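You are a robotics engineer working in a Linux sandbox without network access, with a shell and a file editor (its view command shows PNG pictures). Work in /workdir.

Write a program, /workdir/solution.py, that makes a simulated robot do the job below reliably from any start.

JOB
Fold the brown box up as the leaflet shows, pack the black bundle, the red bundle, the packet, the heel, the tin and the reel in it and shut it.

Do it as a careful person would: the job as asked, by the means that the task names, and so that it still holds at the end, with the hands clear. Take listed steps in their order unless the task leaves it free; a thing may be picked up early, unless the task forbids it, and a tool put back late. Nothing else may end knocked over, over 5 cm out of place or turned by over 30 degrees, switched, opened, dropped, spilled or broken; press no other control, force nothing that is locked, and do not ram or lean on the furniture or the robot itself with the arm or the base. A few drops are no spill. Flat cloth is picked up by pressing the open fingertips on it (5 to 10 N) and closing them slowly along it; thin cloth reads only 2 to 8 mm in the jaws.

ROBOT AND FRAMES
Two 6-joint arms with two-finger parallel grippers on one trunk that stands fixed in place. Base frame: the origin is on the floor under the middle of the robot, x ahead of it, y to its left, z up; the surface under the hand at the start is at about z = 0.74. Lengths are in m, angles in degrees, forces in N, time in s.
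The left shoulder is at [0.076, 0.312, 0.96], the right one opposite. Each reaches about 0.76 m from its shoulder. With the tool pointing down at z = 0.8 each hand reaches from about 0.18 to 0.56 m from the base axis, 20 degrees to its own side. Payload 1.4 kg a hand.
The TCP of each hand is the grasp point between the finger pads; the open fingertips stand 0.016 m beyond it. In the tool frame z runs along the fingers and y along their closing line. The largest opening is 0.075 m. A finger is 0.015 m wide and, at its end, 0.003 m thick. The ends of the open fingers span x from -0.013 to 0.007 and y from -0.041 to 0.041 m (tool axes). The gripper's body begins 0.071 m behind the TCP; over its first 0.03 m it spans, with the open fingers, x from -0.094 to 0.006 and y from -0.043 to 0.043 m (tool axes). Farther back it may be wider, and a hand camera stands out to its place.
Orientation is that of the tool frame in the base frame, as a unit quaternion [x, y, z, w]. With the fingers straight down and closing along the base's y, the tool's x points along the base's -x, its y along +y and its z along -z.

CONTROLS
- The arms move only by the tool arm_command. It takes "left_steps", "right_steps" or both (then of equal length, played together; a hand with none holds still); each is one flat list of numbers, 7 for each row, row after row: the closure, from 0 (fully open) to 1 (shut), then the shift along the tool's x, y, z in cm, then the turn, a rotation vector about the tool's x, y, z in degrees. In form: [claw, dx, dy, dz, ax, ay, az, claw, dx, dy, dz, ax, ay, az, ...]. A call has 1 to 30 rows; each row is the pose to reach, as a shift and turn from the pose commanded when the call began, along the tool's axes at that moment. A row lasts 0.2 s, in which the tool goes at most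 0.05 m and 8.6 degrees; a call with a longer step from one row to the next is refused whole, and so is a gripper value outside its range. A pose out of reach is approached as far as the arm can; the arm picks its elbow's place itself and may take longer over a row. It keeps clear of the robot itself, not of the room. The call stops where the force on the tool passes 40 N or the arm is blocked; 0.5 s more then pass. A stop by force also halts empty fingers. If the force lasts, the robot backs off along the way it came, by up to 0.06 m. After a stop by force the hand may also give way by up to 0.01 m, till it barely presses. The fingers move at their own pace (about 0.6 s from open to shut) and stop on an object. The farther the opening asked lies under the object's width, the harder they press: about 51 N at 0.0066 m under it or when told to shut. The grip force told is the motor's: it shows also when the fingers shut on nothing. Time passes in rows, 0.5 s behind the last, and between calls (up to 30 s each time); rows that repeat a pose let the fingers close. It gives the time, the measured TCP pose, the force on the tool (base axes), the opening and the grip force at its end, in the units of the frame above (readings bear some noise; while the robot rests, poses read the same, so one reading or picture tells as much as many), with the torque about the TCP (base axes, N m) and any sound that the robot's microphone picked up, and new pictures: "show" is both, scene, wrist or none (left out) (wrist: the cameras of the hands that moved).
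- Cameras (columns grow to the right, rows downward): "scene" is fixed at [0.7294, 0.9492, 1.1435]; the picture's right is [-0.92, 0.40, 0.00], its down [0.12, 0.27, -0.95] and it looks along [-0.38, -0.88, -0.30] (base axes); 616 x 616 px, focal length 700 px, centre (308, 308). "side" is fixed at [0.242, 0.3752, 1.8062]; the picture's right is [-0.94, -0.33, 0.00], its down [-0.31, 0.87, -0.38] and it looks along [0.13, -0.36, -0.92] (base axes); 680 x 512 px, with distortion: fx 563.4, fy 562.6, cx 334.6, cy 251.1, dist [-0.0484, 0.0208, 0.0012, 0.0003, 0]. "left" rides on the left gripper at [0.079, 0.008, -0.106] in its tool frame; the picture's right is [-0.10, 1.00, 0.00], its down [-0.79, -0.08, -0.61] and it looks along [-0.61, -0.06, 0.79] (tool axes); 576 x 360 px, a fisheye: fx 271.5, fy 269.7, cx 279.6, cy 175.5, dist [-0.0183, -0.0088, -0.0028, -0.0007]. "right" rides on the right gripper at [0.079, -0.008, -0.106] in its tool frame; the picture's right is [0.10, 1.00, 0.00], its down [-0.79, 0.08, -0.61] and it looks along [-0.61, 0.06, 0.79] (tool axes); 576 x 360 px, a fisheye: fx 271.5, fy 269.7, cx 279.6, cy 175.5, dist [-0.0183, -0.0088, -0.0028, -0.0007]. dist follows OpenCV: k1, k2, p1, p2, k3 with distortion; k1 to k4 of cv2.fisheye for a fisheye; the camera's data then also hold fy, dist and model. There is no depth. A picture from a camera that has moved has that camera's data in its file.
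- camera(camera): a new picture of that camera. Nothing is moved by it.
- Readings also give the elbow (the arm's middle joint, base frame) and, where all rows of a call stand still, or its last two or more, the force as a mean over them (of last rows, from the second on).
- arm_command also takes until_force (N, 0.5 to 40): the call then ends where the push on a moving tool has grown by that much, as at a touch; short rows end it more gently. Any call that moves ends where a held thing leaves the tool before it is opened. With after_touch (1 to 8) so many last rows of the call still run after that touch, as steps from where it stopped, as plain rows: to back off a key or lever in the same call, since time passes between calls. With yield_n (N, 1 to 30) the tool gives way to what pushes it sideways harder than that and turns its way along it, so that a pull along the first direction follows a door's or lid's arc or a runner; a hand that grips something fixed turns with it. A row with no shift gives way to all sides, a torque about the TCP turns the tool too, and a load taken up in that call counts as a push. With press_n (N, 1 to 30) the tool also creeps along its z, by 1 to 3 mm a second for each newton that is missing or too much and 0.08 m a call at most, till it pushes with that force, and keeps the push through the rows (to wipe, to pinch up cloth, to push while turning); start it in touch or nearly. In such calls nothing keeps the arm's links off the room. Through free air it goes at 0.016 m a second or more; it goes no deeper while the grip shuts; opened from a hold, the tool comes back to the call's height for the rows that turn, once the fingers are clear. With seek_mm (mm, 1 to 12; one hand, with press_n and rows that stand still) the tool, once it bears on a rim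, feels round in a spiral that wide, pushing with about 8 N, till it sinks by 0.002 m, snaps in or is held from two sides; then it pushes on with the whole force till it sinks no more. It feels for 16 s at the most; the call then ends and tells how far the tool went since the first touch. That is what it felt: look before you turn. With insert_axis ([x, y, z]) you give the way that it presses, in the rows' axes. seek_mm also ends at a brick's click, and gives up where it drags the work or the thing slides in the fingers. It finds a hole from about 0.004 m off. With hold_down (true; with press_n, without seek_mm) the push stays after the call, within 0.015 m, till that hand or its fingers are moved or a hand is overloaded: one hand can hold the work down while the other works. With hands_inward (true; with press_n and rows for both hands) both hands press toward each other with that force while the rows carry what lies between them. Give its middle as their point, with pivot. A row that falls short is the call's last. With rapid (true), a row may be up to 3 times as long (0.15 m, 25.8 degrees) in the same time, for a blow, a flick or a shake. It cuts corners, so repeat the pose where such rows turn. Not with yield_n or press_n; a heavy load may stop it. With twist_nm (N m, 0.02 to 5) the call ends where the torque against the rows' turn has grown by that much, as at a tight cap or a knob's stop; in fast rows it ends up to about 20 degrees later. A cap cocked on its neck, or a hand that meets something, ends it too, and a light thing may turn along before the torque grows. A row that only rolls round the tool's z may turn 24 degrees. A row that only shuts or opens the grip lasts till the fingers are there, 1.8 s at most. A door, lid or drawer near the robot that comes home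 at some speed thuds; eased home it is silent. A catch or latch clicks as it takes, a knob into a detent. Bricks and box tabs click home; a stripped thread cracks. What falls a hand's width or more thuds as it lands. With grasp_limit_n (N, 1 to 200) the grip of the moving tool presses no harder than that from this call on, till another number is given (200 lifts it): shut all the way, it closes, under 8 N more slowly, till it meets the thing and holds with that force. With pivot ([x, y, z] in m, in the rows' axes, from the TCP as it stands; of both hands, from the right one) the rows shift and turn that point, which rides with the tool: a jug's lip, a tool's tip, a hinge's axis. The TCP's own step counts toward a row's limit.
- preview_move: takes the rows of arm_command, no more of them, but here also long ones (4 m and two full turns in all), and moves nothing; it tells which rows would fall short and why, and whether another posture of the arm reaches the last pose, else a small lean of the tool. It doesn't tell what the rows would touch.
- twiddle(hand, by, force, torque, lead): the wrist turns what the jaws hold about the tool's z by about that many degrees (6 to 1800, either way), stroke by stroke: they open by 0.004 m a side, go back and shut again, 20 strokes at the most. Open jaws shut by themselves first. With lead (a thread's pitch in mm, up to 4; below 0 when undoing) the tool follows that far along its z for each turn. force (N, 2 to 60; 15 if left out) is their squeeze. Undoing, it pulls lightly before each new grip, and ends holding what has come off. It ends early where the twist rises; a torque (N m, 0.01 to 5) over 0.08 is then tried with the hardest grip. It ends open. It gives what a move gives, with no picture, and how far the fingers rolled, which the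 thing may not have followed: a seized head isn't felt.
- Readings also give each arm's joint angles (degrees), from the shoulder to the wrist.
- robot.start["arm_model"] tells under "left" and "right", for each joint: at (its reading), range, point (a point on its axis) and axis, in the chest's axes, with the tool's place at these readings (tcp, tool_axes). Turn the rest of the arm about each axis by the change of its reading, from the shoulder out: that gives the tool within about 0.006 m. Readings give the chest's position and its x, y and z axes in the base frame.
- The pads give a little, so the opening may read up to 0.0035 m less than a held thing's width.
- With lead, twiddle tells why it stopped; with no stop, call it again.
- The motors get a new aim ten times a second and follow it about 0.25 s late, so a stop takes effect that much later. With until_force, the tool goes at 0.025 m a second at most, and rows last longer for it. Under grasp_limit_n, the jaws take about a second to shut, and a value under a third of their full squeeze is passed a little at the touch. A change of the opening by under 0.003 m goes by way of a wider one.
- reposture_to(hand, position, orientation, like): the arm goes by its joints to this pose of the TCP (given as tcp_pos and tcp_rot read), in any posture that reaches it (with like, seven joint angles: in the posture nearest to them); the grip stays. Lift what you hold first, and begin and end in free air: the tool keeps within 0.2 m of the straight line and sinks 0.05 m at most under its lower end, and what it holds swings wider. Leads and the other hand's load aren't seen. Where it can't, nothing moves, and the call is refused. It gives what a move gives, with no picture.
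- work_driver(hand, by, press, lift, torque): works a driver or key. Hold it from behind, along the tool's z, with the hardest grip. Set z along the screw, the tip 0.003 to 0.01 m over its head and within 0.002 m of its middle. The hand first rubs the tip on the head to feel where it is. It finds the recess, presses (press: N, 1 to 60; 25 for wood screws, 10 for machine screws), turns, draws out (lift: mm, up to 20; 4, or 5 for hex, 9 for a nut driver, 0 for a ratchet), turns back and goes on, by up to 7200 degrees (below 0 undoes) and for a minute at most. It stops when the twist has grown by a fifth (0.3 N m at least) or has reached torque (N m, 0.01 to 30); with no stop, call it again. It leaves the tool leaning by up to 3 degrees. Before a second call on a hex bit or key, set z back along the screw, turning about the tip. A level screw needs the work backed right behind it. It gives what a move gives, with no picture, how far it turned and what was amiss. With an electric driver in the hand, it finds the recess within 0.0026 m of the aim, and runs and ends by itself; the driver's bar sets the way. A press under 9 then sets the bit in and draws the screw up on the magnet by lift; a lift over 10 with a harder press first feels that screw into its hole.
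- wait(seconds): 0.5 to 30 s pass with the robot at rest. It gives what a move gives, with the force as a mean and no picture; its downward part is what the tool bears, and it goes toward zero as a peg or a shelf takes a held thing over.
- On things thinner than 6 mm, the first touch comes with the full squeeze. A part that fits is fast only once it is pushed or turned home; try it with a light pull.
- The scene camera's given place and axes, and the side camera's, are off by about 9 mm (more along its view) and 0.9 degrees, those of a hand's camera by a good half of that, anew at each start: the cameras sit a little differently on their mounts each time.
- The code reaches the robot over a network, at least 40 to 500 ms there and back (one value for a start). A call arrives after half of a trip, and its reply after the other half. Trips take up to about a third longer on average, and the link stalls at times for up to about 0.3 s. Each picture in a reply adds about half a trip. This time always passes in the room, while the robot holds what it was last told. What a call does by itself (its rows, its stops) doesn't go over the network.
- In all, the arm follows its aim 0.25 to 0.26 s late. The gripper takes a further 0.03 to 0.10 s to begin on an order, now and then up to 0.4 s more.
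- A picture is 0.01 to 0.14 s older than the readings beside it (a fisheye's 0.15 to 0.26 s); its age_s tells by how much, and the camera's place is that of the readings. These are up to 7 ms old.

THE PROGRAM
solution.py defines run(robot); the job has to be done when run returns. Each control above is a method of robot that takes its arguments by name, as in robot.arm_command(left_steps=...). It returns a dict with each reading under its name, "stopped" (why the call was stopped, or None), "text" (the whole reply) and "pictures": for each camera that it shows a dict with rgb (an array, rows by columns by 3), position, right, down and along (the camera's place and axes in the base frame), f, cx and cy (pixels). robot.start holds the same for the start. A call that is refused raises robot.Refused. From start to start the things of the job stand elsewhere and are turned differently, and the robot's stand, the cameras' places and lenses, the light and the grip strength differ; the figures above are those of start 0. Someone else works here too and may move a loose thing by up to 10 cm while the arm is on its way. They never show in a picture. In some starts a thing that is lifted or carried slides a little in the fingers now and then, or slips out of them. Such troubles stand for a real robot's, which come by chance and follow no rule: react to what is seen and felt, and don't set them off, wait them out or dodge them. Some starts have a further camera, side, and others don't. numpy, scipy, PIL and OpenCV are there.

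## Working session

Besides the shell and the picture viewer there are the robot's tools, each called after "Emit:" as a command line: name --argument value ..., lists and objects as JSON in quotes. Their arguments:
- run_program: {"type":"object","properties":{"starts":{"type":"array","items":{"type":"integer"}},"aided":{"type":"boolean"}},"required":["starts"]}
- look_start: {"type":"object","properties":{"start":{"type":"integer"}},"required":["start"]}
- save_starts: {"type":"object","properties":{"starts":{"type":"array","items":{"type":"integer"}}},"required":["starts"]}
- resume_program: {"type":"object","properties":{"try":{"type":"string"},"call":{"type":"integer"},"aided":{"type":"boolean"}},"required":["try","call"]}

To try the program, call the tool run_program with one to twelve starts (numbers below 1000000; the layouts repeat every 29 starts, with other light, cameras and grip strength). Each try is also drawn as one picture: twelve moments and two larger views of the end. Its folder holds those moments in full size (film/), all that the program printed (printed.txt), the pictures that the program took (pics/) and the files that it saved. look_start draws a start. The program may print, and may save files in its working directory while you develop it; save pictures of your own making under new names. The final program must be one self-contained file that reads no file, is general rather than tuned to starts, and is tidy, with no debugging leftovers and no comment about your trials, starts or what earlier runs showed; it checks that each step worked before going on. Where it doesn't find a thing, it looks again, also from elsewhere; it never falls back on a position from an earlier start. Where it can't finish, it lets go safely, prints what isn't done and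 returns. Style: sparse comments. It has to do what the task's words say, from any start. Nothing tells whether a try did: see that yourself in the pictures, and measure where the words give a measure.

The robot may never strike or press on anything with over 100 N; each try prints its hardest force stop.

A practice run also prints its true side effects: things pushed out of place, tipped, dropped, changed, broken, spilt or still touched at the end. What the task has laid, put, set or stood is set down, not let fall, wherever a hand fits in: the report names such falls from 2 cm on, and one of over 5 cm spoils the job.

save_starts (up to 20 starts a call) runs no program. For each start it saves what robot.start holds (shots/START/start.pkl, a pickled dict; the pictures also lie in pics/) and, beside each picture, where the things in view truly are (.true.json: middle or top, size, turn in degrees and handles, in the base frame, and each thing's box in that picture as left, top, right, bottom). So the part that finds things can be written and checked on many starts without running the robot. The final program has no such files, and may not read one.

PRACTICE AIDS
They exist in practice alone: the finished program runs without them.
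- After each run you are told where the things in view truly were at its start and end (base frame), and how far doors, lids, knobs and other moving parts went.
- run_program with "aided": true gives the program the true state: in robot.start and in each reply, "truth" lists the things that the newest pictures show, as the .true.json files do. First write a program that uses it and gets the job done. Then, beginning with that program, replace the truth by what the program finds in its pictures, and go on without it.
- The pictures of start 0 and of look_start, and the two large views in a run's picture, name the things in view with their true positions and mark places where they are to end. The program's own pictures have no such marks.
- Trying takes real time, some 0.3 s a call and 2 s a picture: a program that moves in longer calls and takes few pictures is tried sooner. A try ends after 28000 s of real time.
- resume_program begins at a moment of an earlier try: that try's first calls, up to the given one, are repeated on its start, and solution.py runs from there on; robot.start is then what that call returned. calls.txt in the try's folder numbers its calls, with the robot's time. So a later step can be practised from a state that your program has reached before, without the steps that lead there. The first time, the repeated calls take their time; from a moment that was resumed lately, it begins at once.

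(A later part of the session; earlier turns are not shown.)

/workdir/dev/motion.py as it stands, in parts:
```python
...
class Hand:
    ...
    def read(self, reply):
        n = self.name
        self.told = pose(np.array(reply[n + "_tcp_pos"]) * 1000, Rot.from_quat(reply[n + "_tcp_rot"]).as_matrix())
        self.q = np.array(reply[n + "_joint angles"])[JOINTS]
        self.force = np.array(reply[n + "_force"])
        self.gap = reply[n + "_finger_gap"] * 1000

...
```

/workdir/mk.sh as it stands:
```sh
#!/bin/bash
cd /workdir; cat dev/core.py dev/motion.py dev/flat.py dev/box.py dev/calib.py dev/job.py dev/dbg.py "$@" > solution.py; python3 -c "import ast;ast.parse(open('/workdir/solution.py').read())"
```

```bash
cd /workdir && cat dev/core.py dev/motion.py
```

```text
import numpy as np
import cv2
from scipy.spatial.transform import Rotation as Rot
from scipy.optimize import least_squares

X, Y, Z = np.eye(3)
DOWN = np.diag([-1.0, 1.0, -1.0])
HANDS = ("left", "right")
JOINTS = [0, 1, 3, 4, 5, 6]
TIP = np.array([3.0, 0.0, 14.5])                        # shut fingertips in the tool frame


# ---- geometry (lengths in mm, angles in degrees)

def unit(v):
    v = np.asarray(v, float)
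    return v / np.linalg.norm(v, axis=-1, keepdims=True)


def rot(axis, deg):
    return cv2.Rodrigues(unit(axis) * np.radians(deg))[0]


def rotvec(R):
    return np.degrees(Rot.from_matrix(R).as_rotvec())


def pose(p=(0, 0, 0), R=np.eye(3)):
    T = np.eye(4)
    T[:3, :3], T[:3, 3] = R, p
    return T


def nudge(x):
    return pose(x[:3], cv2.Rodrigues(np.radians(x[3:6]))[0])


def inv(T):
    return pose(-T[:3, :3].T @ T[:3, 3], T[:3, :3].T)


def apply(T, P):
    return np.asarray(P, float) @ T[:3, :3].T + T[:3, 3]


def blend(A, B, t):
    turn = rotvec(A[:3, :3].T @ B[:3, :3])
    return pose(A[:3, 3] * (1 - t) + B[:3, 3] * t, A[:3, :3] @ cv2.Rodrigues(np.radians(turn * t))[0])


def apart(A, B):
    return np.linalg.norm(A[:3, 3] - B[:3, 3]), np.linalg.norm(rotvec(A[:3, :3].T @ B[:3, :3]))


def wrap(a):
    return (a + 180) % 360 - 180


# ---- cameras

class Picture:
    def __init__(self, data):
        self.rgb = data["rgb"]
        self.f = np.array([data["f"], data.get("fy", data["f"])])
        self.c = np.array([data["cx"], data["cy"]])
        self.k = np.zeros(5) if data.get("dist") is None else np.asarray(data["dist"], float)
        self.fisheye = data.get("model") == "fisheye"
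        axes = np.array([data["right"], data["down"], data["along"]]).T
        self.T = pose(np.asarray(data["position"]) * 1000, Rot.from_matrix(axes).as_matrix())

    def project(self, P, T=None):
        v = apply(inv(self.T if T is None else T), P)
        xy, z, k = v[..., :2], v[..., 2:], self.k
        if self.fisheye:
            r = np.linalg.norm(xy, axis=-1, keepdims=True) + 1e-9
            t = np.minimum(np.arctan2(r, z), 1.45)
            s = t * t
            return xy / r * t * (1 + s * (k[0] + s * (k[1] + s * (k[2] + s * k[3])))) * self.f + self.c
        return self.distort(np.clip(xy / np.maximum(z, 1.0), -1.5, 1.5)) * self.f + self.c

    def distort(self, xy):
        k, x, y = self.k, xy[..., 0], xy[..., 1]
        s = x * x + y * y
        g = 1 + s * (k[0] + s * (k[1] + s * k[4]))
        return np.stack([x * g + 2 * k[2] * x * y + k[3] * (s + 2 * x * x),
                         y * g + 2 * k[3] * x * y + k[2] * (s + 2 * y * y)], -1)

    def rays(self, px, T=None):
        seen, k = (np.asarray(px, float) - self.c) / self.f, self.k
        if self.fisheye:
            d = np.linalg.norm(seen, axis=-1, keepdims=True) + 1e-9
            t = d
            for _ in range(8):
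                s = np.minimum(t, 1.45) ** 2
                t = d / (1 + s * (k[0] + s * (k[1] + s * (k[2] + s * k[3]))))
            v = np.concatenate([seen / d * np.sin(t), np.cos(t)], -1)
        else:
            xy = seen
            for _ in range(8):
                xy = xy + seen - self.distort(xy)
            v = unit(np.concatenate([xy, np.ones_like(xy[..., :1])], -1))
        return v @ (self.T if T is None else T)[:3, :3].T

    def inside(self, px, rim=4):
        h, w = self.rgb.shape[:2]
        ok = (px[..., 0] > rim) & (px[..., 0] < w - 1 - rim) & (px[..., 1] > rim) & (px[..., 1] < h - 1 - rim)
        if self.fisheye:
            ok &= np.linalg.norm((px - self.c) / self.f, axis=-1) < 1.0
        return ok


def sample(image, px):
    px = px.astype(np.float32)
    return cv2.remap(image, px[..., 0], px[..., 1], cv2.INTER_LINEAR, borderMode=cv2.BORDER_REPLICATE)


def peak(score):
    """Sub-sample place and height of the maximum of each row."""
    rows = np.arange(len(score))
    k = np.clip(score.argmax(1), 1, score.shape[1] - 2)
    a, b, c = score[rows, k - 1], score[rows, k], score[rows, k + 1]
    return k + np.clip(0.5 * (a - c) / np.minimum(a - 2 * b + c, -1e-6), -1, 1), b


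def robust_step(residual, x, sigma, scale):
    """One Gauss-Newton step on Cauchy-weighted residuals with a zero-mean prior on x."""
    r = residual(x)
    J = np.array([(residual(x + e * 1e-3) - r) / 1e-3 for e in np.eye(len(x))]).T
    w = 1 / (scale ** 2 + r ** 2)
    H = J.T @ (J * w[:, None]) + np.diag(1 / sigma ** 2)
    return x - np.linalg.solve(H, J.T @ (w * r) + x / sigma ** 2), H


FINGER_OUTER = [(7, 40.6, 12), (7, 42.8, 0), (7, 44.9, -12), (7, 48.0, -20), (7, 60.6, -50)]
FINGER_INNER = [(5.5, 37.5, 14), (-3.1, 37.5, 14.1), (-8, 37.5, 9.5), (-17.4, 37.5, -1.6), (-30.5, 37.5, -22.5)]


def fit_mount(pictures, mount):
    """Where the hand camera sits on the tool, from the outline of the open fingers."""
    P, D, side = [], [], []
    for line, out in ((FINGER_OUTER, 1), (FINGER_INNER, -1)):
        for a, b in zip(np.array(line[:-1], float), np.array(line[1:], float)):
            for t in np.arange(0, 1, 1.5 / np.linalg.norm(b - a)):
                for s in (1, -1):
                    P.append((a + t * (b - a)) * [1, s, 1]), D.append(unit(b - a) * [1, s, 1]), side.append(s * out)
    P, D, side = np.array(P), np.array(D), np.array(side)
    pic = pictures[0]
    grey = np.mean([p.rgb.max(-1) for p in pictures], 0).astype(np.float32)
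    tips = np.log(cv2.GaussianBlur(grey, (0, 0), 0.6) + 20)
    x, sigma = np.zeros(6), np.array([5, 5, 5, 0.4, 0.4, 0.4])
    for reach in (30, 16, 8, 4, 3):
        px = pic.project(P, mount @ nudge(x))
        along = unit(pic.project(P + 0.1 * D, mount @ nudge(x)) - px)
        normal = np.c_[along[:, 1], -along[:, 0]] * side[:, None]
        steps = np.arange(-reach - 1, reach + 1.1, 0.5)
        line = sample(tips if reach > 4 else grey, px[:, None] + normal[:, None] * steps[:, None])
        k, _ = peak(line[:, 4:] - line[:, :-4])
        found = px + normal * (k / 2 - reach)[:, None]
        for _ in range(5):
            x, _ = robust_step(lambda v: ((pic.project(P, mount @ nudge(v)) - found) * normal).sum(1), x, sigma,
                               max(0.7, reach / 5))
    miss = ((pic.project(P, mount @ nudge(x)) - found) * normal).sum(1)
    return mount @ nudge(x), np.median(np.abs(miss))


# ---- arms

class Arm:
    """Kinematics of one arm, and a fitted model of how the real tool differs from its readings."""
    SIGMA = np.r_[[2.5] * 6, [3.0] * 3, [0.7] * 3, [2.0] * 3, [0.6] * 6, [0.25] * 6]
    PLAY = np.array([-0.15, 0.0, 0.1, -0.4, -0.55, -0.85])

    def __init__(self, model, chest):
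        self.at = np.array(model["at"])[JOINTS]
        self.low, self.high = np.array(model["range"])[JOINTS].T
        self.low[2] = 18
        self.points = (np.array(model["point"])[JOINTS] + chest) * 1000
        self.axes = unit(np.array(model["axis"])[JOINTS])
        self.home = pose((np.array(model["tcp"]) + chest) * 1000,
                         Rot.from_matrix(np.array(model["tool_axes"]).T).as_matrix())
        self.K = np.array([np.cross(np.eye(3), a) for a in self.axes])
        self.set_error(np.zeros(len(self.SIGMA)))

    def set_error(self, e):
        self.error = e
        foot = pose(self.points[0])
        self.foot = foot @ nudge(e[6:12]) @ inv(foot)
        self.end = pose(e[12:15])

    def chain(self, q):
        a = np.radians(q - self.at)[:, None, None]
        turns = np.eye(3) + np.sin(a) * self.K + (1 - np.cos(a)) * (self.K @ self.K)
        R, p, points, axes = np.eye(3), np.zeros(3), np.empty((6, 3)), np.empty((6, 3))
        for i in range(6):
            points[i], axes[i] = R @ self.points[i] + p, R @ self.axes[i]
            R = R @ turns[i]
            p = points[i] - R @ self.points[i]
        return pose(p, R) @ self.home, points, axes

    def fk(self, q):
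        return self.chain(q)[0]

    def jacobian(self, q):
        T, points, axes = self.chain(q)
        return T, np.vstack([np.cross(axes, T[:3, 3] - points).T, axes.T])

    def ik(self, T, q=None):
        """Joint angles for a pose, and how many degrees they keep from the joints' ends."""
        if q is None:
            d = T[:3, 3] - self.points[0]
            q = np.array([np.degrees(np.arctan2(d[1], d[0])) * self.axes[0][2], 40, 80, 40, 90, 0])
        for _ in range(25):
            M, J = self.jacobian(q)
            miss = np.r_[T[:3, 3] - M[:3, 3], cv2.Rodrigues(T[:3, :3] @ M[:3, :3].T)[0].ravel() * 200]
            if np.abs(miss).max() < 0.02:
                q = np.r_[q[:5], wrap(q[5])]
                return q, min((q - self.low).min(), (self.high - q).min())
            J[3:] *= 200
            step = np.degrees(np.linalg.solve(J.T @ J + 10 * np.eye(6), J.T @ miss))
            q = q + step * min(1, 25 / np.abs(step).max())
            q[2] = max(q[2], 2)
        return q, -99.0

    def slip(self, q, way):
        e = self.error
        return e[:6] + e[15:21] * (q - [40, 40, 80, 50, 90, 0]) / 50 + (self.PLAY + e[21:27]) * way

    def real(self, q, way):
        return self.foot @ self.fk(q + self.slip(q, way)) @ self.end

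    def solve(self, T, q=None, way=0.0):
        """Motor angles that bring the real tool to T."""
        joints, room = self.ik(inv(self.foot) @ T @ inv(self.end), q)
        q = joints - self.slip(joints, way)
        q = joints - self.slip(q, way)
        return q, room if room == -99 else min((q - self.low).min(), (self.high - q).min())


STICK = np.array([0.15, 1.2, 0.8, 0.82, 0.85, 0.9])       # joint friction as an angle, degrees
SAG = np.array([0.0, 0.3, 0.2, 0.0, 0.0, 0.0])
GAIN = np.array([80, 80, 80, 10, 10, 10]) * np.pi / 180   # joint stiffness, N m per degree


class Failed(Exception):
    pass


def tool(tip, z, x, at=TIP):
    """The tool pose that has its point `at` on `tip`, its fingers along z and its flat side toward x."""
    z = unit(z)
    y = unit(np.cross(z, x))
    R = np.array([np.cross(y, z), y, z]).T
    return pose(np.asarray(tip, float) - R @ at, R)


class Step:
    """A waypoint: real tool pose, closure, force to lean with, and the most mm per row on the way there."""

    def __init__(self, T=None, gap=None, push=(0, 0, 0), pace=30.0, rows=1, swing=False):
        self.T, self.gap, self.push = T, gap, np.asarray(push, float)
        self.pace, self.rows, self.swing = pace, rows, swing


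class Hand:
    def __init__(self, name, start):
        self.name = name
        self.arm = Arm(start["arm_model"][name], np.array(start["chest position"]))
        self.read(start)
        self.sent = self.told
        self.way = np.zeros(6)
        self.lead = np.zeros(6)
        self.at = self.q
        self.push = np.zeros(3)
        self.aim = self.q
        self.claw = float(np.clip(1 - self.gap / 75, 0, 1))
        self.mount = inv(self.told) @ Picture(start["pictures"][name]).T

    def read(self, reply):
        n = self.name
        self.told = pose(np.array(reply[n + "_tcp_pos"]) * 1000, Rot.from_quat(reply[n + "_tcp_rot"]).as_matrix())
        self.q = np.array(reply[n + "_joint angles"])[JOINTS]
        self.force = np.array(reply[n + "_force"])
        self.gap = reply[n + "_finger_gap"] * 1000

    @property
    def T(self):
        return self.arm.real(self.q, self.way)

    @property
    def goal(self):
        return self.arm.real(self.aim, self.way)

    @property
    def tip(self):
        return apply(self.T, TIP)

    def give(self, direction):
        """How many mm the tip yields for each newton along this direction."""
        lever = self.arm.jacobian(self.q)[1][:3].T @ direction
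        return lever @ (np.radians(lever / 1000 / GAIN))

    def rows(self, step):
        """Commands for one waypoint, led by the joints' friction and by the force asked."""
        A, push = self.goal, self.push
        B = A if step.T is None else step.T
        claw = self.claw if step.gap is None else 1 - step.gap / 75
        far, turn = apart(A, B)
        count = max(step.rows, int(np.ceil(max(far / step.pace, turn / min(7.0, step.pace)))))
        out, first = [], self.aim
        if step.swing:
            last, room = self.arm.solve(B, None, self.way)
            count = max(count, int(np.abs(last - first).max() / 8) + 1)
        for t in np.arange(1, count + 1) / count:
            if step.swing:
                q = first + t * (last - first)
            else:
                q, room = self.arm.solve(blend(A, B, t), self.aim, self.way)
            if room < 0:
                raise Failed(f"the {self.name} arm cannot reach {B[:3, 3].round()}")
            way = np.clip(self.way + (q - self.aim) / 0.7, -1, 1)
            q = q - (self.arm.slip(q, way) - self.arm.slip(q, self.way))
            self.aim, self.way = q, way
            self.push = push + t * (step.push - push)
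            flex = self.arm.jacobian(q)[1][:3].T @ self.push / 1000 / GAIN
            moving = np.abs(q - self.at) > 0.15
            self.lead = np.where(moving, np.sign(q - self.at), self.lead)
            self.at = np.where(moving, q, self.at)
            command = q + STICK * self.lead + flex - SAG
            out.append((self.arm.fk(np.clip(command, self.arm.low - [0, 0, 4, 0, 0, 0] + 0.5, self.arm.high - 0.5)), claw))
        self.claw = claw
        return out


class Rig:
    def __init__(self, robot):
        self.robot = robot
        self.hands = {n: Hand(n, robot.start) for n in HANDS}
        self.reply = robot.start
        self.calls = 0

    def call(self, control, **args):
        reply = getattr(self.robot, control)(**args)
        self.calls += 1
        if "left_tcp_pos" in reply:
            self.reply = reply
            for hand in self.hands.values():
                hand.read(reply)
        return reply

    def picture(self, camera):
        return Picture(self.call("camera", camera=camera)["pictures"][camera])

    def move(self, **plans):
        """Plays lists of Steps, one list for each hand named, in step with each other."""
        tracks = {n: [] for n in plans}
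        for n in plans:
            self.hands[n].at = self.hands[n].q
        for i in range(max(len(p) for p in plans.values())):
            for n, plan in plans.items():
                if i < len(plan):
                    tracks[n] += self.hands[n].rows(plan[i])
            longest = max(len(t) for t in tracks.values())
            for t in tracks.values():
                t += t[-1:] * (longest - len(t))
        last, rows = {n: self.hands[n].sent for n in plans}, []
        for i in range(longest):
            gaps = [apart(last[n], tracks[n][i][0]) for n in plans]
            parts = max(1, int(np.ceil(max(max(far / 48, turn / 8.3) for far, turn in gaps))))
            rows += [{n: (blend(last[n], tracks[n][i][0], (k + 1) / parts), tracks[n][i][1]) for n in plans}
                     for k in range(parts)]
            last = {n: tracks[n][i][0] for n in plans}
        for i in range(0, len(rows), 30):
            self.send(rows[i:i + 30])

    def send(self, rows):
        args = {}
        for n in rows[0]:
            back = inv(self.hands[n].sent)
            args[n + "_steps"] = [float(v) for row in rows for D in [back @ row[n][0]]
                                  for v in (row[n][1], *D[:3, 3] / 10, *rotvec(D[:3, :3]))]
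            self.hands[n].sent = rows[-1][n][0]
        reply = self.call("arm_command", **args)
        if reply["stopped"] or "out of reach" in reply["text"]:
            raise Failed("the arm stopped: " + str(reply["stopped"]) + reply["text"])
```

```bash
cd /workdir && cat dev/flat.py dev/box.py dev/calib.py
```

```text
# ---- the flat blank (box frame: x toward the lid, y to the left, origin under the middle of the bottom)

HALF = [(-181.4, 0), (-181.4, 43), (-184.3, 45), (-184.3, 75), (-181.4, 77), (-181.4, 100.4), (-134.8, 103),
        (-128.2, 103), (-128.2, 106), (-134.7, 109), (-134.7, 144), (-114, 153.7), (-76, 153.7), (-76, 155.7),
        (76, 155.7), (76, 153.8), (112, 153.8), (131.9, 144), (131.9, 109), (133.5, 102), (142, 117), (158, 131.4),
        (181, 143.5), (255.5, 143.5), (270, 102), (277, 102), (277, 97.8), (318.7, 85.3), (318.7, 0)]
BLANK = np.array(HALF + [(x, -y) for x, y in HALF[-2:0:-1]], float)


def rim_points(outline, gap=5):
    points, normals = [], []
    for a, b in zip(outline, np.roll(outline, -1, 0)):
        length = np.linalg.norm(b - a)
        if length > 11:
            t = (b - a) / length
            for s in np.linspace(3, length - 3, max(2, int(length / gap))):
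                points.append([*(a + t * s), 0]), normals.append([-t[1], t[0], 0])
    return np.array(points), np.array(normals)


RIM, RIM_OUT = rim_points(BLANK)


def fit_flat(pic, camera, reaches=(30, 22, 14, 8, 5, 4, 4)):
    """The camera's pose in the box frame from the outline of the flat blank; also the matches and their miss."""
    image = pic.rgb.astype(np.float32)
    brown, light = cv2.GaussianBlur(image[..., 0] - image[..., 2], (0, 0), 0.7), image.mean(-1)
    x, sigma = np.zeros(6), np.array([30, 30, 30, 6, 6, 6.0])
    for reach in reaches:
        T = camera @ nudge(x)
        P = RIM + np.outer(np.where(((T[:3, 3] - RIM) * RIM_OUT).sum(1) > 0, 0.3, 3.0), Z)
        px = pic.project(P, T)
        along = unit(pic.project(P + np.cross(Z, RIM_OUT), T) - px + 1e-9)
        out = np.c_[-along[:, 1], along[:, 0]]
        out *= np.sign(((pic.project(P + RIM_OUT, T) - px) * out).sum(1))[:, None]
        steps = np.arange(-reach - 4, reach + 4.1, 0.5)
        line = px[:, None] + out[:, None] * steps[:, None]
        b, l = sample(brown, line), sample(light, line)
        k, drop = peak((b[:, :-4] - b[:, 4:])[:, 6:-6])
        i, j = np.arange(len(k)), np.rint(k).astype(int) + 8
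        ok = (drop > 12) & (l[i, j + 7] > 0.9 * l[i, j - 7]) & (b[i, j - 7] > 0.2 * l[i, j - 7]) & pic.inside(px)
        ok &= np.abs(k / 2 - reach) < reach - 0.3
        if ok.sum() < 20:
            return camera, 0, 9.0
        found, normal, P = (px + out * (k / 2 - reach)[:, None])[ok], out[ok], P[ok]
        for _ in range(3):
            x, _ = robust_step(lambda v: ((pic.project(P, camera @ nudge(v)) - found) * normal).sum(1), x, sigma,
                               max(0.6, reach / 4))
    miss = np.abs(((pic.project(P, camera @ nudge(x)) - found) * normal).sum(1))
    return camera @ nudge(x), int((miss < 1).sum()), np.median(miss)


# ---- the box as hinged panels: parent, a point of the crease, its axis, outline on the blank

def mirrored(half):
    return half + [(x, -y) for x, y in half[::-1]]


PANELS = {
    "bottom": (None, None, None, mirrored([(-79, 106.5), (79, 106.5)])),
    "front": ("bottom", (-79, 0), Y, mirrored([(-128.2, 107), (-79, 107)])),
    "top": ("front", (-128.2, 0), Y, mirrored([(-134.8, 103), (-128.2, 103)])),
    "inner": ("top", (-134.8, 0), Y, mirrored([(-181.4, 100.4), (-134.8, 103)])),
    "back": ("bottom", (79, 0), -Y, mirrored([(79, 106.5), (128.3, 106.5)])),
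    "lid": ("back", (128.3, 0), -Y, mirrored([(128.3, 102.1), (277, 102.1)])),
    "flap": ("lid", (277, 0), -Y, mirrored([(277, 97.8), (318.7, 85.3)])),
}
for _name, _s in (("left", 1), ("right", -1)):
    for _part, _parent, _at, _axis, _outline in (
            ("side", "bottom", (0, 106.5), _s * X, [(-76, 106.5), (-76, 155.7), (76, 155.7), (76, 106.5)]),
            ("front ear", _name + " side", (-75.7, 0), Y,
             [(-134.7, 109.3), (-134.7, 144), (-114, 153.7), (-76, 153.7), (-76, 109.3)]),
            ("back ear", _name + " side", (75.7, 0), -Y,
             [(76, 109.7), (76, 153.8), (112, 153.8), (131.9, 144), (131.9, 109.7)]),
            ("wing", "lid", (0, 102.1), _s * X,
             [(134, 102.1), (142, 117), (158, 131.4), (181, 143.5), (255.5, 143.5), (270, 102.1)])):
        PANELS[f"{_name} {_part}"] = (_parent, (_at[0], _s * _at[1]), _axis, [(x, _s * y) for x, y in _outline][::_s])
MID = 1.5                                               # half the card's thickness


def about(point, axis, deg):
    R = rot(axis, deg)
    return pose(point - R @ point, R)


def frames(angles):
    """For each panel, the motion from its place on the flat blank to its place at these fold angles."""
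    out = {"bottom": np.eye(4)}
    for name, (parent, at, axis, _) in PANELS.items():
        if parent:
            out[name] = out[parent] @ about(np.array([*at, MID]), axis, angles.get(name, 0.0))
    return out


def calibrate(hands, seen, box):
    """Fits the arms' errors and the blank's place to camera poses measured against the blank."""
    n = len(Arm.SIGMA)
    names = list(hands)

    def place(x):
        return box @ pose([x[-3], x[-2], 0], rot(Z, x[-1]))

    def residual(x):
        for i, name in enumerate(names):
            hands[name].arm.set_error(x[i * n:(i + 1) * n])
        B, out = place(x), []
        for name, q, way, camera in seen:
            hand = hands[name]
            D = inv(B @ camera @ inv(hand.mount)) @ hand.arm.real(q, way)
            out.append(np.r_[apply(D, TIP) - TIP, np.degrees(cv2.Rodrigues(D[:3, :3])[0].ravel()) * 3] / 1.3)
        return np.concatenate(out)

    x = np.zeros(n * len(names) + 3)
    sigma = np.r_[np.tile(Arm.SIGMA, len(names)), 30, 30, 5]
    for scale in (10, 3, 1.5, 1.5):
        x, _ = robust_step(residual, x, sigma, scale)
    miss = residual(x).reshape(-1, 6) * 1.3
    return place(x), miss
```

```bash
cd /workdir && cat dev/job.py dev/dbg.py dev/e1.py dev/off.py dev/mont.py
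```

```text
# ---- the job

SIDE = {"left": 1, "right": -1}
OTHER = {"left": "right", "right": "left"}
TABLE = 740.0


def lean(forward=0.0, inward=0.0):
    """Finger direction for the left hand: down, tipped away from the robot and toward the middle."""
    return rot(X, -inward) @ rot(Y, -forward) @ -Z


class Job:
    def __init__(self, robot):
        self.rig = Rig(robot)
        self.hands = self.rig.hands
        self.box = None
        self.angles = {name: 0.0 for name in PANELS if name != "bottom"}
        self.seen = {}

    def frame(self, hand):
        return self.seen.get(hand, self.box)

    def at(self, hand, tip, z=-Z, x=-X, point=TIP):
        """A tool pose from the box frame, written for the left hand and mirrored for the right one."""
        m = np.array([1, SIDE[hand], 1])
        return self.frame(hand) @ tool(m * tip, m * z, m * x, m * point)

    def way(self, hand, v):
        return self.frame(hand)[:3, :3] @ (np.array([1, SIDE[hand], 1]) * v)

    def where(self, hand, point=TIP):
        m = np.array([1, SIDE[hand], 1])
        return m * apply(inv(self.frame(hand)) @ self.hands[hand].T, m * point)

    def go(self, hand, *steps):
        self.rig.move(**{hand: list(steps)})

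    def travel(self, hand, T, gap=None, height=110.0, pace=15.0):
        """Up, across and down to T."""
        A = self.hands[hand].goal
        top = max(TABLE + height, min(A[2, 3], T[2, 3]))
        up, over = (pose(Z * max(0, top - M[2, 3])) @ M for M in (A, T))
        self.go(hand, Step(up, pace=20), Step(over, gap, pace=40, swing=True), Step(T, pace=pace))

    def park(self, hand):
        s = SIDE[hand]
        self.travel(hand, tool([300, s * 290, TABLE + 170], -Z, -X), height=150, pace=40)

    def press_to(self, hand, T, direction, force, most, near=1.5):
        """Moves to T against a resistance, leaning along the direction as hard as it takes."""
        H = self.hands[hand]
        for _ in range(6):
            self.go(hand, Step(T, push=direction * force, pace=5, rows=2))
            short = (apply(T, TIP) - H.tip) @ direction
            if short < near or force >= most:
                break
            force = min(most, force + short / H.give(direction) * 0.8)
        return short, force

    def hold(self, hand, x, y, force=18.0, z=lean(15, 25), turn=-X):
        """Pins the bottom to the table."""
        H = self.hands[hand]
        self.travel(hand, self.at(hand, [x, y, 25], z, turn), 0)
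        self.go(hand, Step(self.at(hand, [x, y, -3], z, turn), pace=6))
        self.go(hand, Step(pose(-2 * Z) @ H.T, push=-force * Z, rows=3))

    def let_up(self, hand, by=25):
        H = self.hands[hand]
        self.go(hand, Step(rows=2), Step(pose(by * Z) @ H.goal, pace=8))

    def look_flat(self, hand):
        H = self.hands[hand]
        camera, count, miss = fit_flat(self.rig.picture(hand), inv(self.frame(hand)) @ H.T @ H.mount, (14, 8, 5, 4, 4))
        self.seen[hand] = H.T @ H.mount @ inv(camera)
        return count, miss

    def pinch_ear(self, hand):
        """Grips the back ear across its width, one finger in the slit beside it."""
        H, gap = self.hands[hand], 52
        inner = TIP - Y * gap / 2

        def spot(z):
            return self.at(hand, [97, 109.3, z], lean(22), -X, inner)

        self.travel(hand, spot(12), gap)
        for attempt in range(4):
            for i in range(4):
                print(' look', self.look_flat(hand), self.where(hand, inner))
                if i and abs(self.where(hand, inner)[1] - 109.3) < 0.9:
                    break
                self.go(hand, Step(spot(7), gap, pace=3))
            self.go(hand, Step(spot(-1), pace=2), Step(spot(-1), push=-10 * Z, rows=2))
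            for g in (48, 44, 40, 0):
                self.go(hand, Step(None, g, push=-10 * Z, rows=2))
            print(' pinch', H.gap, self.where(hand))
            if 40 < H.gap < 45:
                self.go(hand, Step(pose(Z) @ H.T, rows=2))
                return
            self.go(hand, Step(spot(10), pace=4), Step(None, gap, rows=3))
        raise Failed("the ear could not be gripped")

    def slide(self, hand, target):
        H = self.hands[hand]
        self.look_flat(hand)
        self.go(hand, Step(target @ inv(self.box) @ H.goal, pace=8))

    def side_up(self, hand):
        H, name = self.hands[hand], hand + " side"
        hinge = np.array([0, 106.5, MID])
        self.hold(OTHER[hand], 0, 25)
        grip, B = H.T, self.frame(hand)
        turn = lambda a: B @ about(hinge * [1, SIDE[hand], 1], X, SIDE[hand] * a) @ inv(B) @ grip
        self.go(hand, *[Step(turn(a), pace=4) for a in range(8, 49, 8)])
        self.note('turned')
        self.go(hand, Step(turn(33), pace=4), Step(None, 52, rows=3))
        self.go(hand, Step(H.goal @ pose([0, 0, -30]), pace=6))
        self.sense('released')

        def spot(a, r=41):
            return self.at(hand, hinge + r * rot(X, a) @ Y + [10, 0, 0], lean(10, 40))

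        a = self.angles[name]
        self.travel(hand, spot(a - 14, 62), 0, height=70)
        self.go(hand, Step(spot(a - 16), pace=6))
        normal = lambda a: self.way(hand, rot(X, a) @ Z)
        self.go(hand, *[Step(spot(b), push=normal(b) * min(4, (b - a + 10) / 5), pace=6) for b in np.arange(a, 95, 10)])
        aim = 108
        for _ in range(4):
            print(' press', self.press_to(hand, spot(aim - 6), normal(aim), 4, 10), self.where(hand), H.force)
            self.note('pressed')
            self.go(hand, Step(spot(70), pace=6, rows=4))
            self.sense('back')
            if self.angles[name] > 87:
                break
            aim += 91 - self.angles[name]
        self.let_up(hand, 40)

import pickle
np.set_printoptions(precision=1,suppress=True,linewidth=170)
SHORT=lambda n:n.replace('brown box ','').replace('right ','R').replace('left ','L').replace('front ','f').replace('back ','b').replace('lid ','l').replace(' ','')
def truth(rig,tag='',cams=('side',),only=None):
    d={}
    for c in cams:
        r=rig.call('camera',camera=c)
        for t in r.get('truth',[]): d[t['name']]=t
    b=d.get('brown box',{})
    print(f'#{rig.calls}',tag,b.get('centre'),b.get('yaw'),b.get('tilt'),' '.join(f"{SHORT(n)}={t['now']:.0f}" for n,t in d.items() if 'now' in t and abs(t['now'])>0.4))
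    return d
def say(rig,h,B,tag=''):
    H=rig.hands[h];print('  ',tag,h,'tip',apply(inv(B),H.tip),'goal',apply(inv(B)@H.goal,TIP),'F',H.force,'dq',H.q-H.aim,'gap %.1f'%H.gap)
def load_cal(rig,s):
    B,c=pickle.load(open(f'/workdir/dev/cal_{s}.pkl','rb'))
    for h in HANDS: rig.hands[h].mount=c[h][0];rig.hands[h].arm.set_error(c[h][1])
    return B
def angles(r):
    d={t['name']:t for t in r.get('truth',[])};b=d.get('brown box',{})
    return f"{b.get('centre')} {b.get('yaw')} {b.get('tilt')} "+' '.join(f"{SHORT(n)}={t['now']:.1f}" for n,t in d.items() if 'now' in t and abs(t['now'])>0.25)
def crop(pic,H,at,w=30,h=30,k=4):
    u=pic.project(np.asarray(at,float),H.mount).astype(int)
    return cv2.resize(pic.rgb[u[1]-h:u[1]+h,u[0]-w:u[0]+w],None,fx=k,fy=k,interpolation=cv2.INTER_CUBIC)
def sheet(T,cols,name='m.png'):
    T=T+[T[0]*0]*(-len(T)%cols)
    cv2.imwrite(name,np.vstack([np.hstack(T[i:i+cols]) for i in range(0,len(T),cols)])[...,::-1])
def look(rig,h,B):
    H=rig.hands[h];p=rig.picture(h);C,n,m=fit_flat(p,inv(B)@H.T@H.mount,(14,8,5,4,4))
    M=C@inv(H.mount)
    return H.T@inv(M),M,p
def _note(self,tag=''):
    print(f'#{self.rig.calls}',tag,angles(self.rig.reply))
def _sense(self,tag='',cams=()):
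    for c in cams: self.rig.call('camera',camera=c)
    d={t['name']:t for t in self.rig.reply.get('truth',[])}
    for n,t in d.items():
        if 'now' in t:
            k=n.replace('brown box ','').replace('lid wing','wing');k={'front wall':'front','wall top':'top','inner wall':'inner','back wall':'back','lid flap':'flap'}.get(k,k)
            if k in self.angles: self.angles[k]=t['now']
    b=d.get('brown box')
    if b:
        yaw=b['yaw']+90;ax=[np.degrees(np.arctan2(t['axis'][1],t['axis'][0])) for n,t in d.items() if n.endswith('side')]
        self.box=pose([b['centre'][0]*1000,b['centre'][1]*1000,740],rot(Z,yaw));self.seen={}
    self.note(tag)
def _save(self,name):
    r=self.rig.robot;self.rig.robot=None;rep=self.rig.reply;self.rig.reply={k:v for k,v in rep.items() if k!='pictures'}
    pickle.dump((dict(self.__dict__,rig=None,hands=None),dict(self.rig.__dict__,hands=None),{h:(dict(H.__dict__,arm=None),H.arm.__dict__) for h,H in self.hands.items()}),open(name+'.pkl','wb'));self.rig.robot=r
    print('== saved',name,'at call',self.rig.calls)
def restore(robot,path):
    import glob
    a,b,c=pickle.load(open(glob.glob(f'/workdir/runs/{path}.pkl')[0],'rb'))
    j=Job.__new__(Job);j.__dict__=a;j.rig=Rig.__new__(Rig);j.rig.__dict__=b;j.rig.robot=robot;j.hands=j.rig.hands={}
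    for h,(u,v) in c.items():
        H=Hand.__new__(Hand);H.__dict__=u;H.arm=Arm.__new__(Arm);H.arm.__dict__=v;j.hands[h]=H
        assert np.abs(np.array(robot.start[h+'_joint angles'])[JOINTS]-H.q).max()<0.5,'wrong moment'
    return j
Job.note,Job.sense,Job.save=_note,_sense,_save
def run(robot):
    j=Job(robot);j.box=load_cal(j.rig,10)
    j.park('right');j.park('left')
    j.sense('start',('side',))
    j.pinch_ear('left');j.slide('left',pose([370,0,740]));j.sense('slid')
    j.side_up('left');j.let_up('right');j.park('left');j.sense('',('side','scene'));j.save('a')
    j.pinch_ear('right');j.sense()
    j.side_up('right');j.let_up('left');j.sense('',('side','scene'));j.save('b')
import pickle
exec(''.join(open(f'/workdir/dev/{n}.py').read() for n in ('core','motion','flat','box','calib','job','dbg')))
def start(s): return pickle.load(open(f'/workdir/shots/{s}/start.pkl','rb'))
ST=start(10);HH={h:Hand(h,ST) for h in HANDS}
import json,glob
def things(s):
    d={}
    for f in glob.glob(f'/workdir/shots/{s}/pics/*.true.json'):
        for t in json.load(open(f))['things']: d[t['name']]=t
    return d
ITEMS=['black bundle','red bundle','packet','heel','tin','reel']
def box_of(d): b=d['brown box'];return pose([b['centre'][0]*1000,b['centre'][1]*1000,740],rot(Z,b['yaw']+90))
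from scipy.spatial import cKDTree
def _grid(lo,hi,d=6):
    return np.stack(np.meshgrid(*[np.linspace(a,b,max(2,int((b-a)/d)+1)) for a,b in zip(lo,hi)]),-1).reshape(-1,3)
def _cyl(a,b,r,d=8):
    u=unit(b-a);v=unit(np.cross(u,[.3,.5,.8]));w=np.cross(u,v);t=np.linspace(0,1,int(np.linalg.norm(b-a)/d)+2);ph=np.linspace(0,2*np.pi,int(6.3*r/d)+4)
    return (a+t[:,None,None]*(b-a)+r*(np.cos(ph)[:,None]*v+np.sin(ph)[:,None]*w)).reshape(-1,3)
_F=[]
for z in np.r_[15,12,np.arange(9,-70,-4)]:
    xl=np.interp(-z,[-15,-9.5,2,22,43,55,60,70],[-3,-8,-17,-30,-50,-75,-94,-94]);t=np.interp(-z,[-15,-12,0,12,20,50,70],[2,3.1,5.3,7.4,10.5,23,25])
    for x in np.linspace(7,xl,max(2,int((7-xl)/4))): _F+=[(x,0,z),(x,t*np.interp(x,[-94,7],[.5,1]),z)]
_F=np.array(_F)
def cloud(h,T,gap,q=None):
    arm=HH[h].arm;q,room=arm.ik(T,q);_,P,A=arm.chain(q)
    F=_F+[0,gap/2,0];F=np.r_[F,F*[1,-1,1]]
    C={'tip':F[F[:,2]>-10],'finger':F[F[:,2]<=-10],'body':np.r_[_grid([-94,-43,-95],[6,43,-71],8),_cyl(np.array([-44,0,-95.]),np.array([-44,0,-205.]),31)],
       'cam':np.r_[_grid([78,-20,-138],[108,20,-104]),_cyl(np.array([-14,0,-131.]),np.array([80,0,-127.]),5)]}
    C={k:apply(T,v) for k,v in C.items()}
    c=P[5]+unit(P[5]-apply(T,[-44,0,0]))*55;up=unit(P[3]-c);c=apply(T,[-44,0,-172.])
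    out=A[4]*np.sign(A[4]@(P[4]-c)) 
    C['wrist']=np.r_[_cyl(c+out*35,c+out*100,36),_cyl(P[3]-A[3]*35,P[3]+A[3]*35,35),_cyl(P[3],P[2],30,14)]
    return C,q,room
def panel_dist(P,B,angles):
    out={}
    for n,F in frames(angles).items():
        v=apply(inv(B@F),P)-[0,0,MID];O=np.array(PANELS[n][3],float);E=np.roll(O,-1,0)-O
        t=np.clip(((v[:,None,:2]-O)*E).sum(-1)/(E*E).sum(-1),0,1);d=np.linalg.norm(v[:,None,:2]-O-t[...,None]*E,axis=-1).min(1)
        cr=E[:,0]*(v[:,None,1]-O[:,1])-E[:,1]*(v[:,None,0]-O[:,0]);ins=(cr>=0).all(1)|(cr<=0).all(1)
        out[n]=np.hypot(np.where(ins,0,d),v[:,2]).min()-MID
    return out
def check(tag,B,angles,near=12,**hands):
    cl={};s=tag
    for h,(T,gap) in hands.items():
        C,q,room=cloud(h,T,gap);cl[h]=np.concatenate(list(C.values()));s+=f' | {h[0].upper()} room {room:.0f}'+(f' q{q.round()}' if room<8 else '')
        for k,P in C.items():
            d=np.linalg.norm(np.maximum(np.abs(P-[40,0,830])-[120,420,30],0),axis=1).min()
            if d<near+8: s+=f' {k}-PLATE {d:.0f}'
            if k!='tip' and P[:,2].min()-740<near: s+=f' {k}-table {P[:,2].min()-740:.0f}'
            for n,d in panel_dist(P,B,angles).items():
                if d<(near if k!='tip' else 3): s+=f' {k}-{SHORT(n)} {d:.0f}'
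    if len(cl)==2:
        s+=f" | apart {cKDTree(cl['left']).query(cl['right'])[0].min():.0f}"
    print(s);return cl
def draw(B,angles,cl):
    out=[]
    for ax in ((1,0,2),(0,2,1),(1,2,0)):
        im=np.full((420,520,3),255,np.uint8);c=np.array([380,0,880.]);sg=[-1,-1] if ax[0]==1 else [1,-1]
        f=lambda P:np.int32((np.asarray(P)-c)[:,ax[:2]]*sg*0.8+[260,210])
        for u in f(_grid([-80,-420,800],[160,420,860],20)): cv2.circle(im,tuple(map(int,u)),1,(200,200,200))
        for h,P in cl.items():
            for u in f(P): cv2.circle(im,tuple(map(int,u)),0,(0,0,255) if h=='left' else (0,150,0))
        for n,F in frames(angles).items():
            O=np.array(PANELS[n][3],float);cv2.polylines(im,[f(apply(B@F,np.c_[O,O[:,0]*0+MID]))],True,(200,100,0),2)
        out.append(im)
    return out
import sys,cv2,numpy as np,glob
# usage: mont.py run cols scale crop(x0,y0,x1,y1|-) names...
run=glob.glob(f'/workdir/runs/{sys.argv[1]}*')[0];cols=int(sys.argv[2]);sc=float(sys.argv[3]);crop=sys.argv[4];T=[]
for n in sys.argv[5:]:
    for f in sorted(glob.glob(f'{run}/pics/{n}.png') or glob.glob(f'{run}/{n}.png')):
        im=cv2.imread(f)
        if crop!='-': x0,y0,x1,y1=map(int,crop.split(','));im=im[y0:y1,x0:x1]
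        im=cv2.resize(im,None,fx=sc,fy=sc,interpolation=cv2.INTER_CUBIC if sc>1 else cv2.INTER_AREA)
        cv2.putText(im,f.split('/')[-1][:-4],(3,14),0,0.5,(0,255,255));T.append(im)
h=max(t.shape[0] for t in T);w=max(t.shape[1] for t in T);M=np.zeros((h*((len(T)+cols-1)//cols),w*min(cols,len(T)),3),np.uint8)
for i,t in enumerate(T): M[i//cols*h:i//cols*h+t.shape[0],i%cols*w:i%cols*w+t.shape[1]]=t
cv2.imwrite('/tmp/a.png',M)
```

View /workdir/start0/pics/000_side.png

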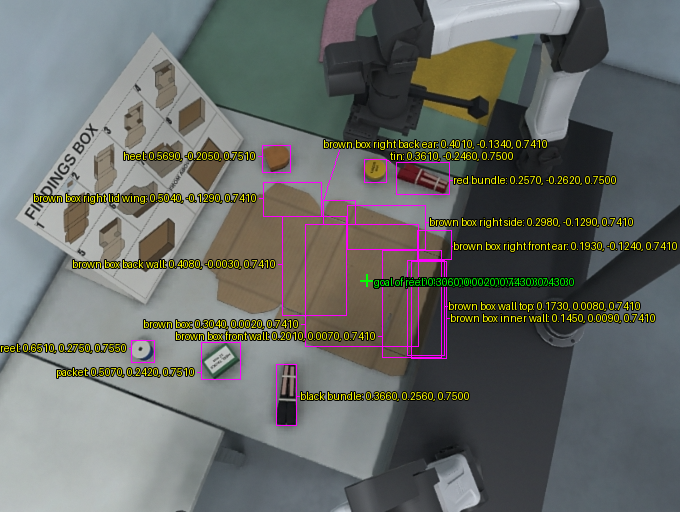

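View /workdir/start0/pics/000_scene.png

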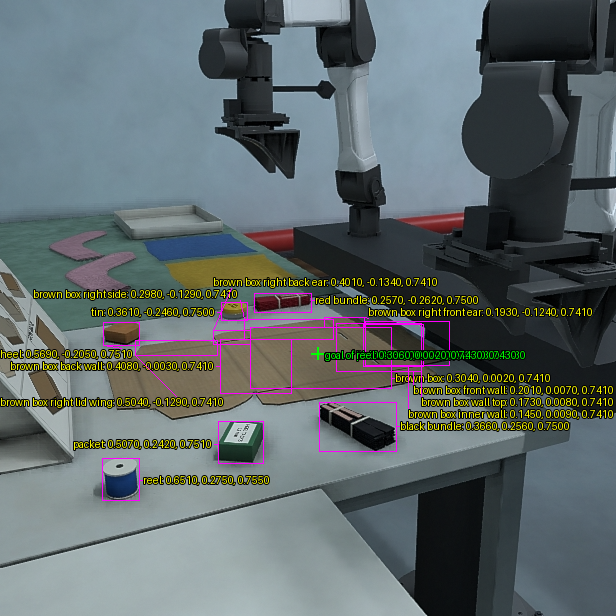

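```bash
cd /workdir && python3 - <<'E'
import re
s=open('dev/dbg.py').read()
s=s.replace(";ax=[np.degrees(np.arctan2(t['axis'][1],t['axis'][0])) for n,t in d.items() if n.endswith('side')]","")
open('dev/dbg.py','w').write(s)
E
./mk.sh dev/e1.py; cat shots/10/pics/000_side.true.json | head -c 5000
```

```text
{"time_s": 0.0, "things": [{"name": "brown box", "centre": [0.392, 0.04, 0.741], "size": [0.213, 0.158, 0.003], "yaw": -90.0, "tilt": 0, "foot_top_z": [0.74, 0.743], "box": [314, 238, 393, 301]}, {"name": "black bundle", "centre": [0.257, 0.29, 0.75], "size": [0.036, 0.107, 0.02], "yaw": 21.0, "tilt": 0, "foot_top_z": [0.74, 0.76], "box": [264, 317, 299, 344]}, {"name": "brown box inside", "top": [0.393, 0.04, 0.743], "size": [0.186, 0.121], "yaw": -90.0}, {"name": "red bundle", "centre": [0.434, -0.251, 0.75], "size": [0.036, 0.107, 0.02], "yaw": -116.0, "tilt": 0, "foot_top_z": [0.74, 0.76], "box": [433, 218, 449, 253]}, {"name": "packet", "centre": [0.478, 0.25, 0.751], "size": [0.058, 0.04, 0.022], "yaw": 163.0, "tilt": 0, "foot_top_z": [0.74, 0.762], "box": [274, 245, 289, 266]}, {"name": "heel", "centre": [0.68, -0.226, 0.751], "size": [0.05, 0.052, 0.022], "yaw": 73.0, "tilt": 0, "foot_top_z": [0.74, 0.762], "box": [404, 157, 420, 175]}, {"name": "tin", "centre": [0.585, -0.205, 0.75], "size": [0.048, 0.048, 0.02], "yaw": -2.0, "tilt": 0, "foot_top_z": [0.74, 0.76], "box": [406, 186, 421, 202]}, {"name": "reel", "centre": [0.565, 0.24, 0.755], "size": [0.035, 0.035, 0.03], "yaw": 147.0, "tilt": 0, "foot_top_z": [0.74, 0.77], "box": [273, 222, 285, 235]}, {"name": "yellow duster", "centre": [0.373, -0.577, 0.74], "corners": [[0.245, -0.446, 0.741], [0.24, -0.695, 0.741], [0.493, -0.702, 0.741], [0.497, -0.453, 0.741]], "top_z": 0.742, "box": [493, 190, 588, 280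]}, {"name": "pink sock", "centre": [0.64, -0.682, 0.743], "corners": [[0.545, -0.839, 0.745], [0.603, -0.845, 0.745], [0.679, -0.491, 0.743], [0.606, -0.509, 0.746]], "top_z": 0.75, "box": [487, 129, 598, 171]}, {"name": "brown box left front ear", "centre": [0.287, 0.172, 0.741], "handles": [[0.265, 0.162, 0.741]], "moves": "turns", "axis": [0.01, 1.0, 0.0], "pivot": [0.317, 0.172, 0.741], "now": -0.0, "shut_open": [90.0, 0.0], "box": [310, 300, 328, 322]}, {"name": "brown box left side", "centre": [0.392, 0.171, 0.741], "moves": "turns", "axis": [1.0, -0.01, 0.0], "pivot": [0.392, 0.146, 0.741], "now": 0.0, "shut_open": [90.0, 0.0], "box": [300, 252, 324, 303]}]}
```

Emit:
run_program --starts '[10]' --aided true

```text
start 10: the program crashed; ended at 53 s after 53 calls; force stops 1, the hardest at 40 N; side effects: fb box left back ear is still touched; picture: runs/022_start10/film.png
truly, at the start (base frame, m): brown box middle [0.392, 0.04, 0.741], turned -90.0 degrees; black bundle middle [0.257, 0.29, 0.75], turned 21.0 degrees; brown box inside top [0.393, 0.04, 0.743], turned -90.0 degrees; red bundle middle [0.434, -0.251, 0.75], turned -116.0 degrees; packet middle [0.478, 0.25, 0.751], turned 163.0 degrees; heel middle [0.68, -0.226, 0.751], turned 73.0 degrees; tin middle [0.585, -0.205, 0.75], turned -2.0 degrees; reel middle [0.565, 0.24, 0.755], turned 147.0 degrees; yellow duster middle [0.373, -0.577, 0.74]; pink sock middle [0.64, -0.682, 0.743]; brown box left front ear middle [0.287, 0.172, 0.741], turned to -0.0 degrees (shut 90.0, open 0.0); brown box left side middle [0.392, 0.171, 0.741], turned to 0.0 degrees (shut 90.0, open 0.0)
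truly, at the end (base frame, m): brown box middle [0.39, 0.025, 0.742], turned -92.0 degrees; black bundle middle [0.257, 0.29, 0.75], turned 21.0 degrees; brown box inside top [0.391, 0.025, 0.743], turned -92.0 degrees; red bundle middle [0.434, -0.251, 0.75], turned -116.0 degrees; packet middle [0.478, 0.25, 0.751], turned 163.0 degrees; heel middle [0.68, -0.226, 0.751], turned 73.0 degrees; tin middle [0.585, -0.205, 0.75], turned -2.0 degrees; reel middle [0.565, 0.24, 0.755], turned 147.0 degrees; brown box left back ear middle [0.496, 0.153, 0.741], turned to -0.0 degrees (shut 90.0, open 0.0); brown box left side middle [0.393, 0.156, 0.741], turned to -0.0 degrees (shut 90.0, open 0.0); brown box left lid wing middle [0.598, 0.14, 0.742], turned to 0.2 degrees (shut 90.0, open 0.0); brown box back wall middle [0.493, 0.022, 0.742], turned to 0.0 degrees (shut 90.0, open 0.0); brown box lid middle [0.592, 0.019, 0.742], turned to -0.0 degrees (shut 90.0, open 0.0); brown box left front ear middle [0.288, 0.158, 0.742], turned to -0.0 degrees (shut 90.0, open 0.0); brown box lid flap middle [0.686, 0.017, 0.742], turned to 0.0 degrees (shut 90.0, open 0.0); brown box front wall middle [0.286, 0.027, 0.742], turned to -0.0 degrees (shut 90.0, open 0.0)
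truly, parts that move: brown box left front ear turns from 90 (shut) to 0 (open) degrees: -0 at the start, -0 to -0 on the way, -0 at the end; brown box left side turns from 90 (shut) to 0 (open) degrees: 0 at the start, -0.1 to 0.4 on the way, -0 at the end; brown box right front ear turns from 90 (shut) to 0 (open) degrees: -0 at the start, -0 to -0 on the way, -0 at the end; brown box right side turns from 90 (shut) to 0 (open) degrees: 0 at the start, 0 to 0 on the way, 0 at the end; brown box right back ear turns from 90 (shut) to 0 (open) degrees: 0 at the start, 0 to 0 on the way, 0 at the end; brown box front wall turns from 90 (shut) to 0 (open) degrees: -0 at the start, -0 to -0 on the way, -0 at the end; brown box wall top turns from 90 (shut) to 0 (open) degrees: -0 at the start, -0 to -0 on the way, -0 at the end; brown box inner wall turns from 90 (shut) to 0 (open) degrees: -0 at the start, -0 to -0 on the way, -0 at the end
4 114.4   9.3]
 look (111, np.float64(0.17622047766437038)) [101.  110.8  12.3]
 look (114, np.float64(0.1656274596076211)) [102.2 110.5  11.1]
 look (114, np.float64(0.17905492438612824)) [ 97.8 110.3   6.6]
 pinch 0.1 [ 99.5 137.5   2.3]
 look (118, np.float64(0.16954234510304905)) [ 93.4 113.2   9.7]
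 look (110, np.float64(0.16259006849688218)) [102.8 108.6  10.8]
Traceback (most recent call last):
  File "solution.py", line 707, in run
    j.pinch_ear('left');j.slide('left',pose([370,0,740]));j.sense('slid')
    ~~~~~~~~~~~^^^^^^^^
  File "solution.py", line 602, in pinch_ear
    self.go(hand, Step(None, g, push=-10 * Z, rows=2))
    ~~~~~~~^^^^^^^^^^^^^^^^^^^^^^^^^^^^^^^^^^^^^^^^^^^
  File "solution.py", line 544, in go
    self.rig.move(**{hand: list(steps)})
    ~~~~~~~~~~~~~^^^^^^^^^^^^^^^^^^^^^^^
  File "solution.py", line 373, in move
    self.send(rows[i:i + 30])
    ~~~~~~~~~^^^^^^^^^^^^^^^^
  File "solution.py", line 384, in send
    raise Failed("the arm stopped: " + str(reply["stopped"]) + reply["text"])
<run_path>.Failed: the arm stopped: stopped in row 1 (left hand): the force on the tool passed its limit at 40 N (the readings are from after the stop); the commanded pose is now the measured onetime_s: 53.4
left_tcp_pos: [0.4937, 0.1494, 0.7646]
left_tcp_rot: [0.017, 0.976, -0.004, 0.219]
left_force: [-0.7, 0.2, 2.8]
left_mean force: [-1.37, 0.22, 13.42]
left_ft_torque: [-0.01, 0.02, 0.01]
left_finger_gap: 0.0
left_grasp_force: 0.1
left_joint angles: [20.4, 42.6, 0.0, 98.5, 14.7, 97.8, 16.7]
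left_elbow: [0.2453, 0.2335, 1.1565]
right_tcp_pos: [0.2967, -0.2874, 0.9265]
right_tcp_rot: [0.032, 0.999, 0.018, -0.015]
right_force: [0.2, 1.0, -0.7]
right_mean force: [0.82, -0.33, -0.23]
right_ft_torque: [0.03, 0.01, 0.02]
right_finger_gap: 0.0748
right_grasp_force: 0.1
right_joint angles: [0.7, 4.8, 0.0, 112.3, 64.6, 87.9, 4.3]
right_elbow: [0.1018, -0.2998, 1.2243]
left joints allow a turn about the tool's z of: [140.0, -100.0]
chest position: [-0.0001, -0.0001, 0.9599]
chest axes: [[1.0, 0.0, 0.0001], [0.0, 1.0, 0.0], [-0.0001, 0.0, 1.0]]
stops so far: 1, the hardest at 40 N
stopped in row 1 (left hand): the force on the tool passed its limit at 40 N (the readings are from after the stop); the commanded pose is now the measured one
```

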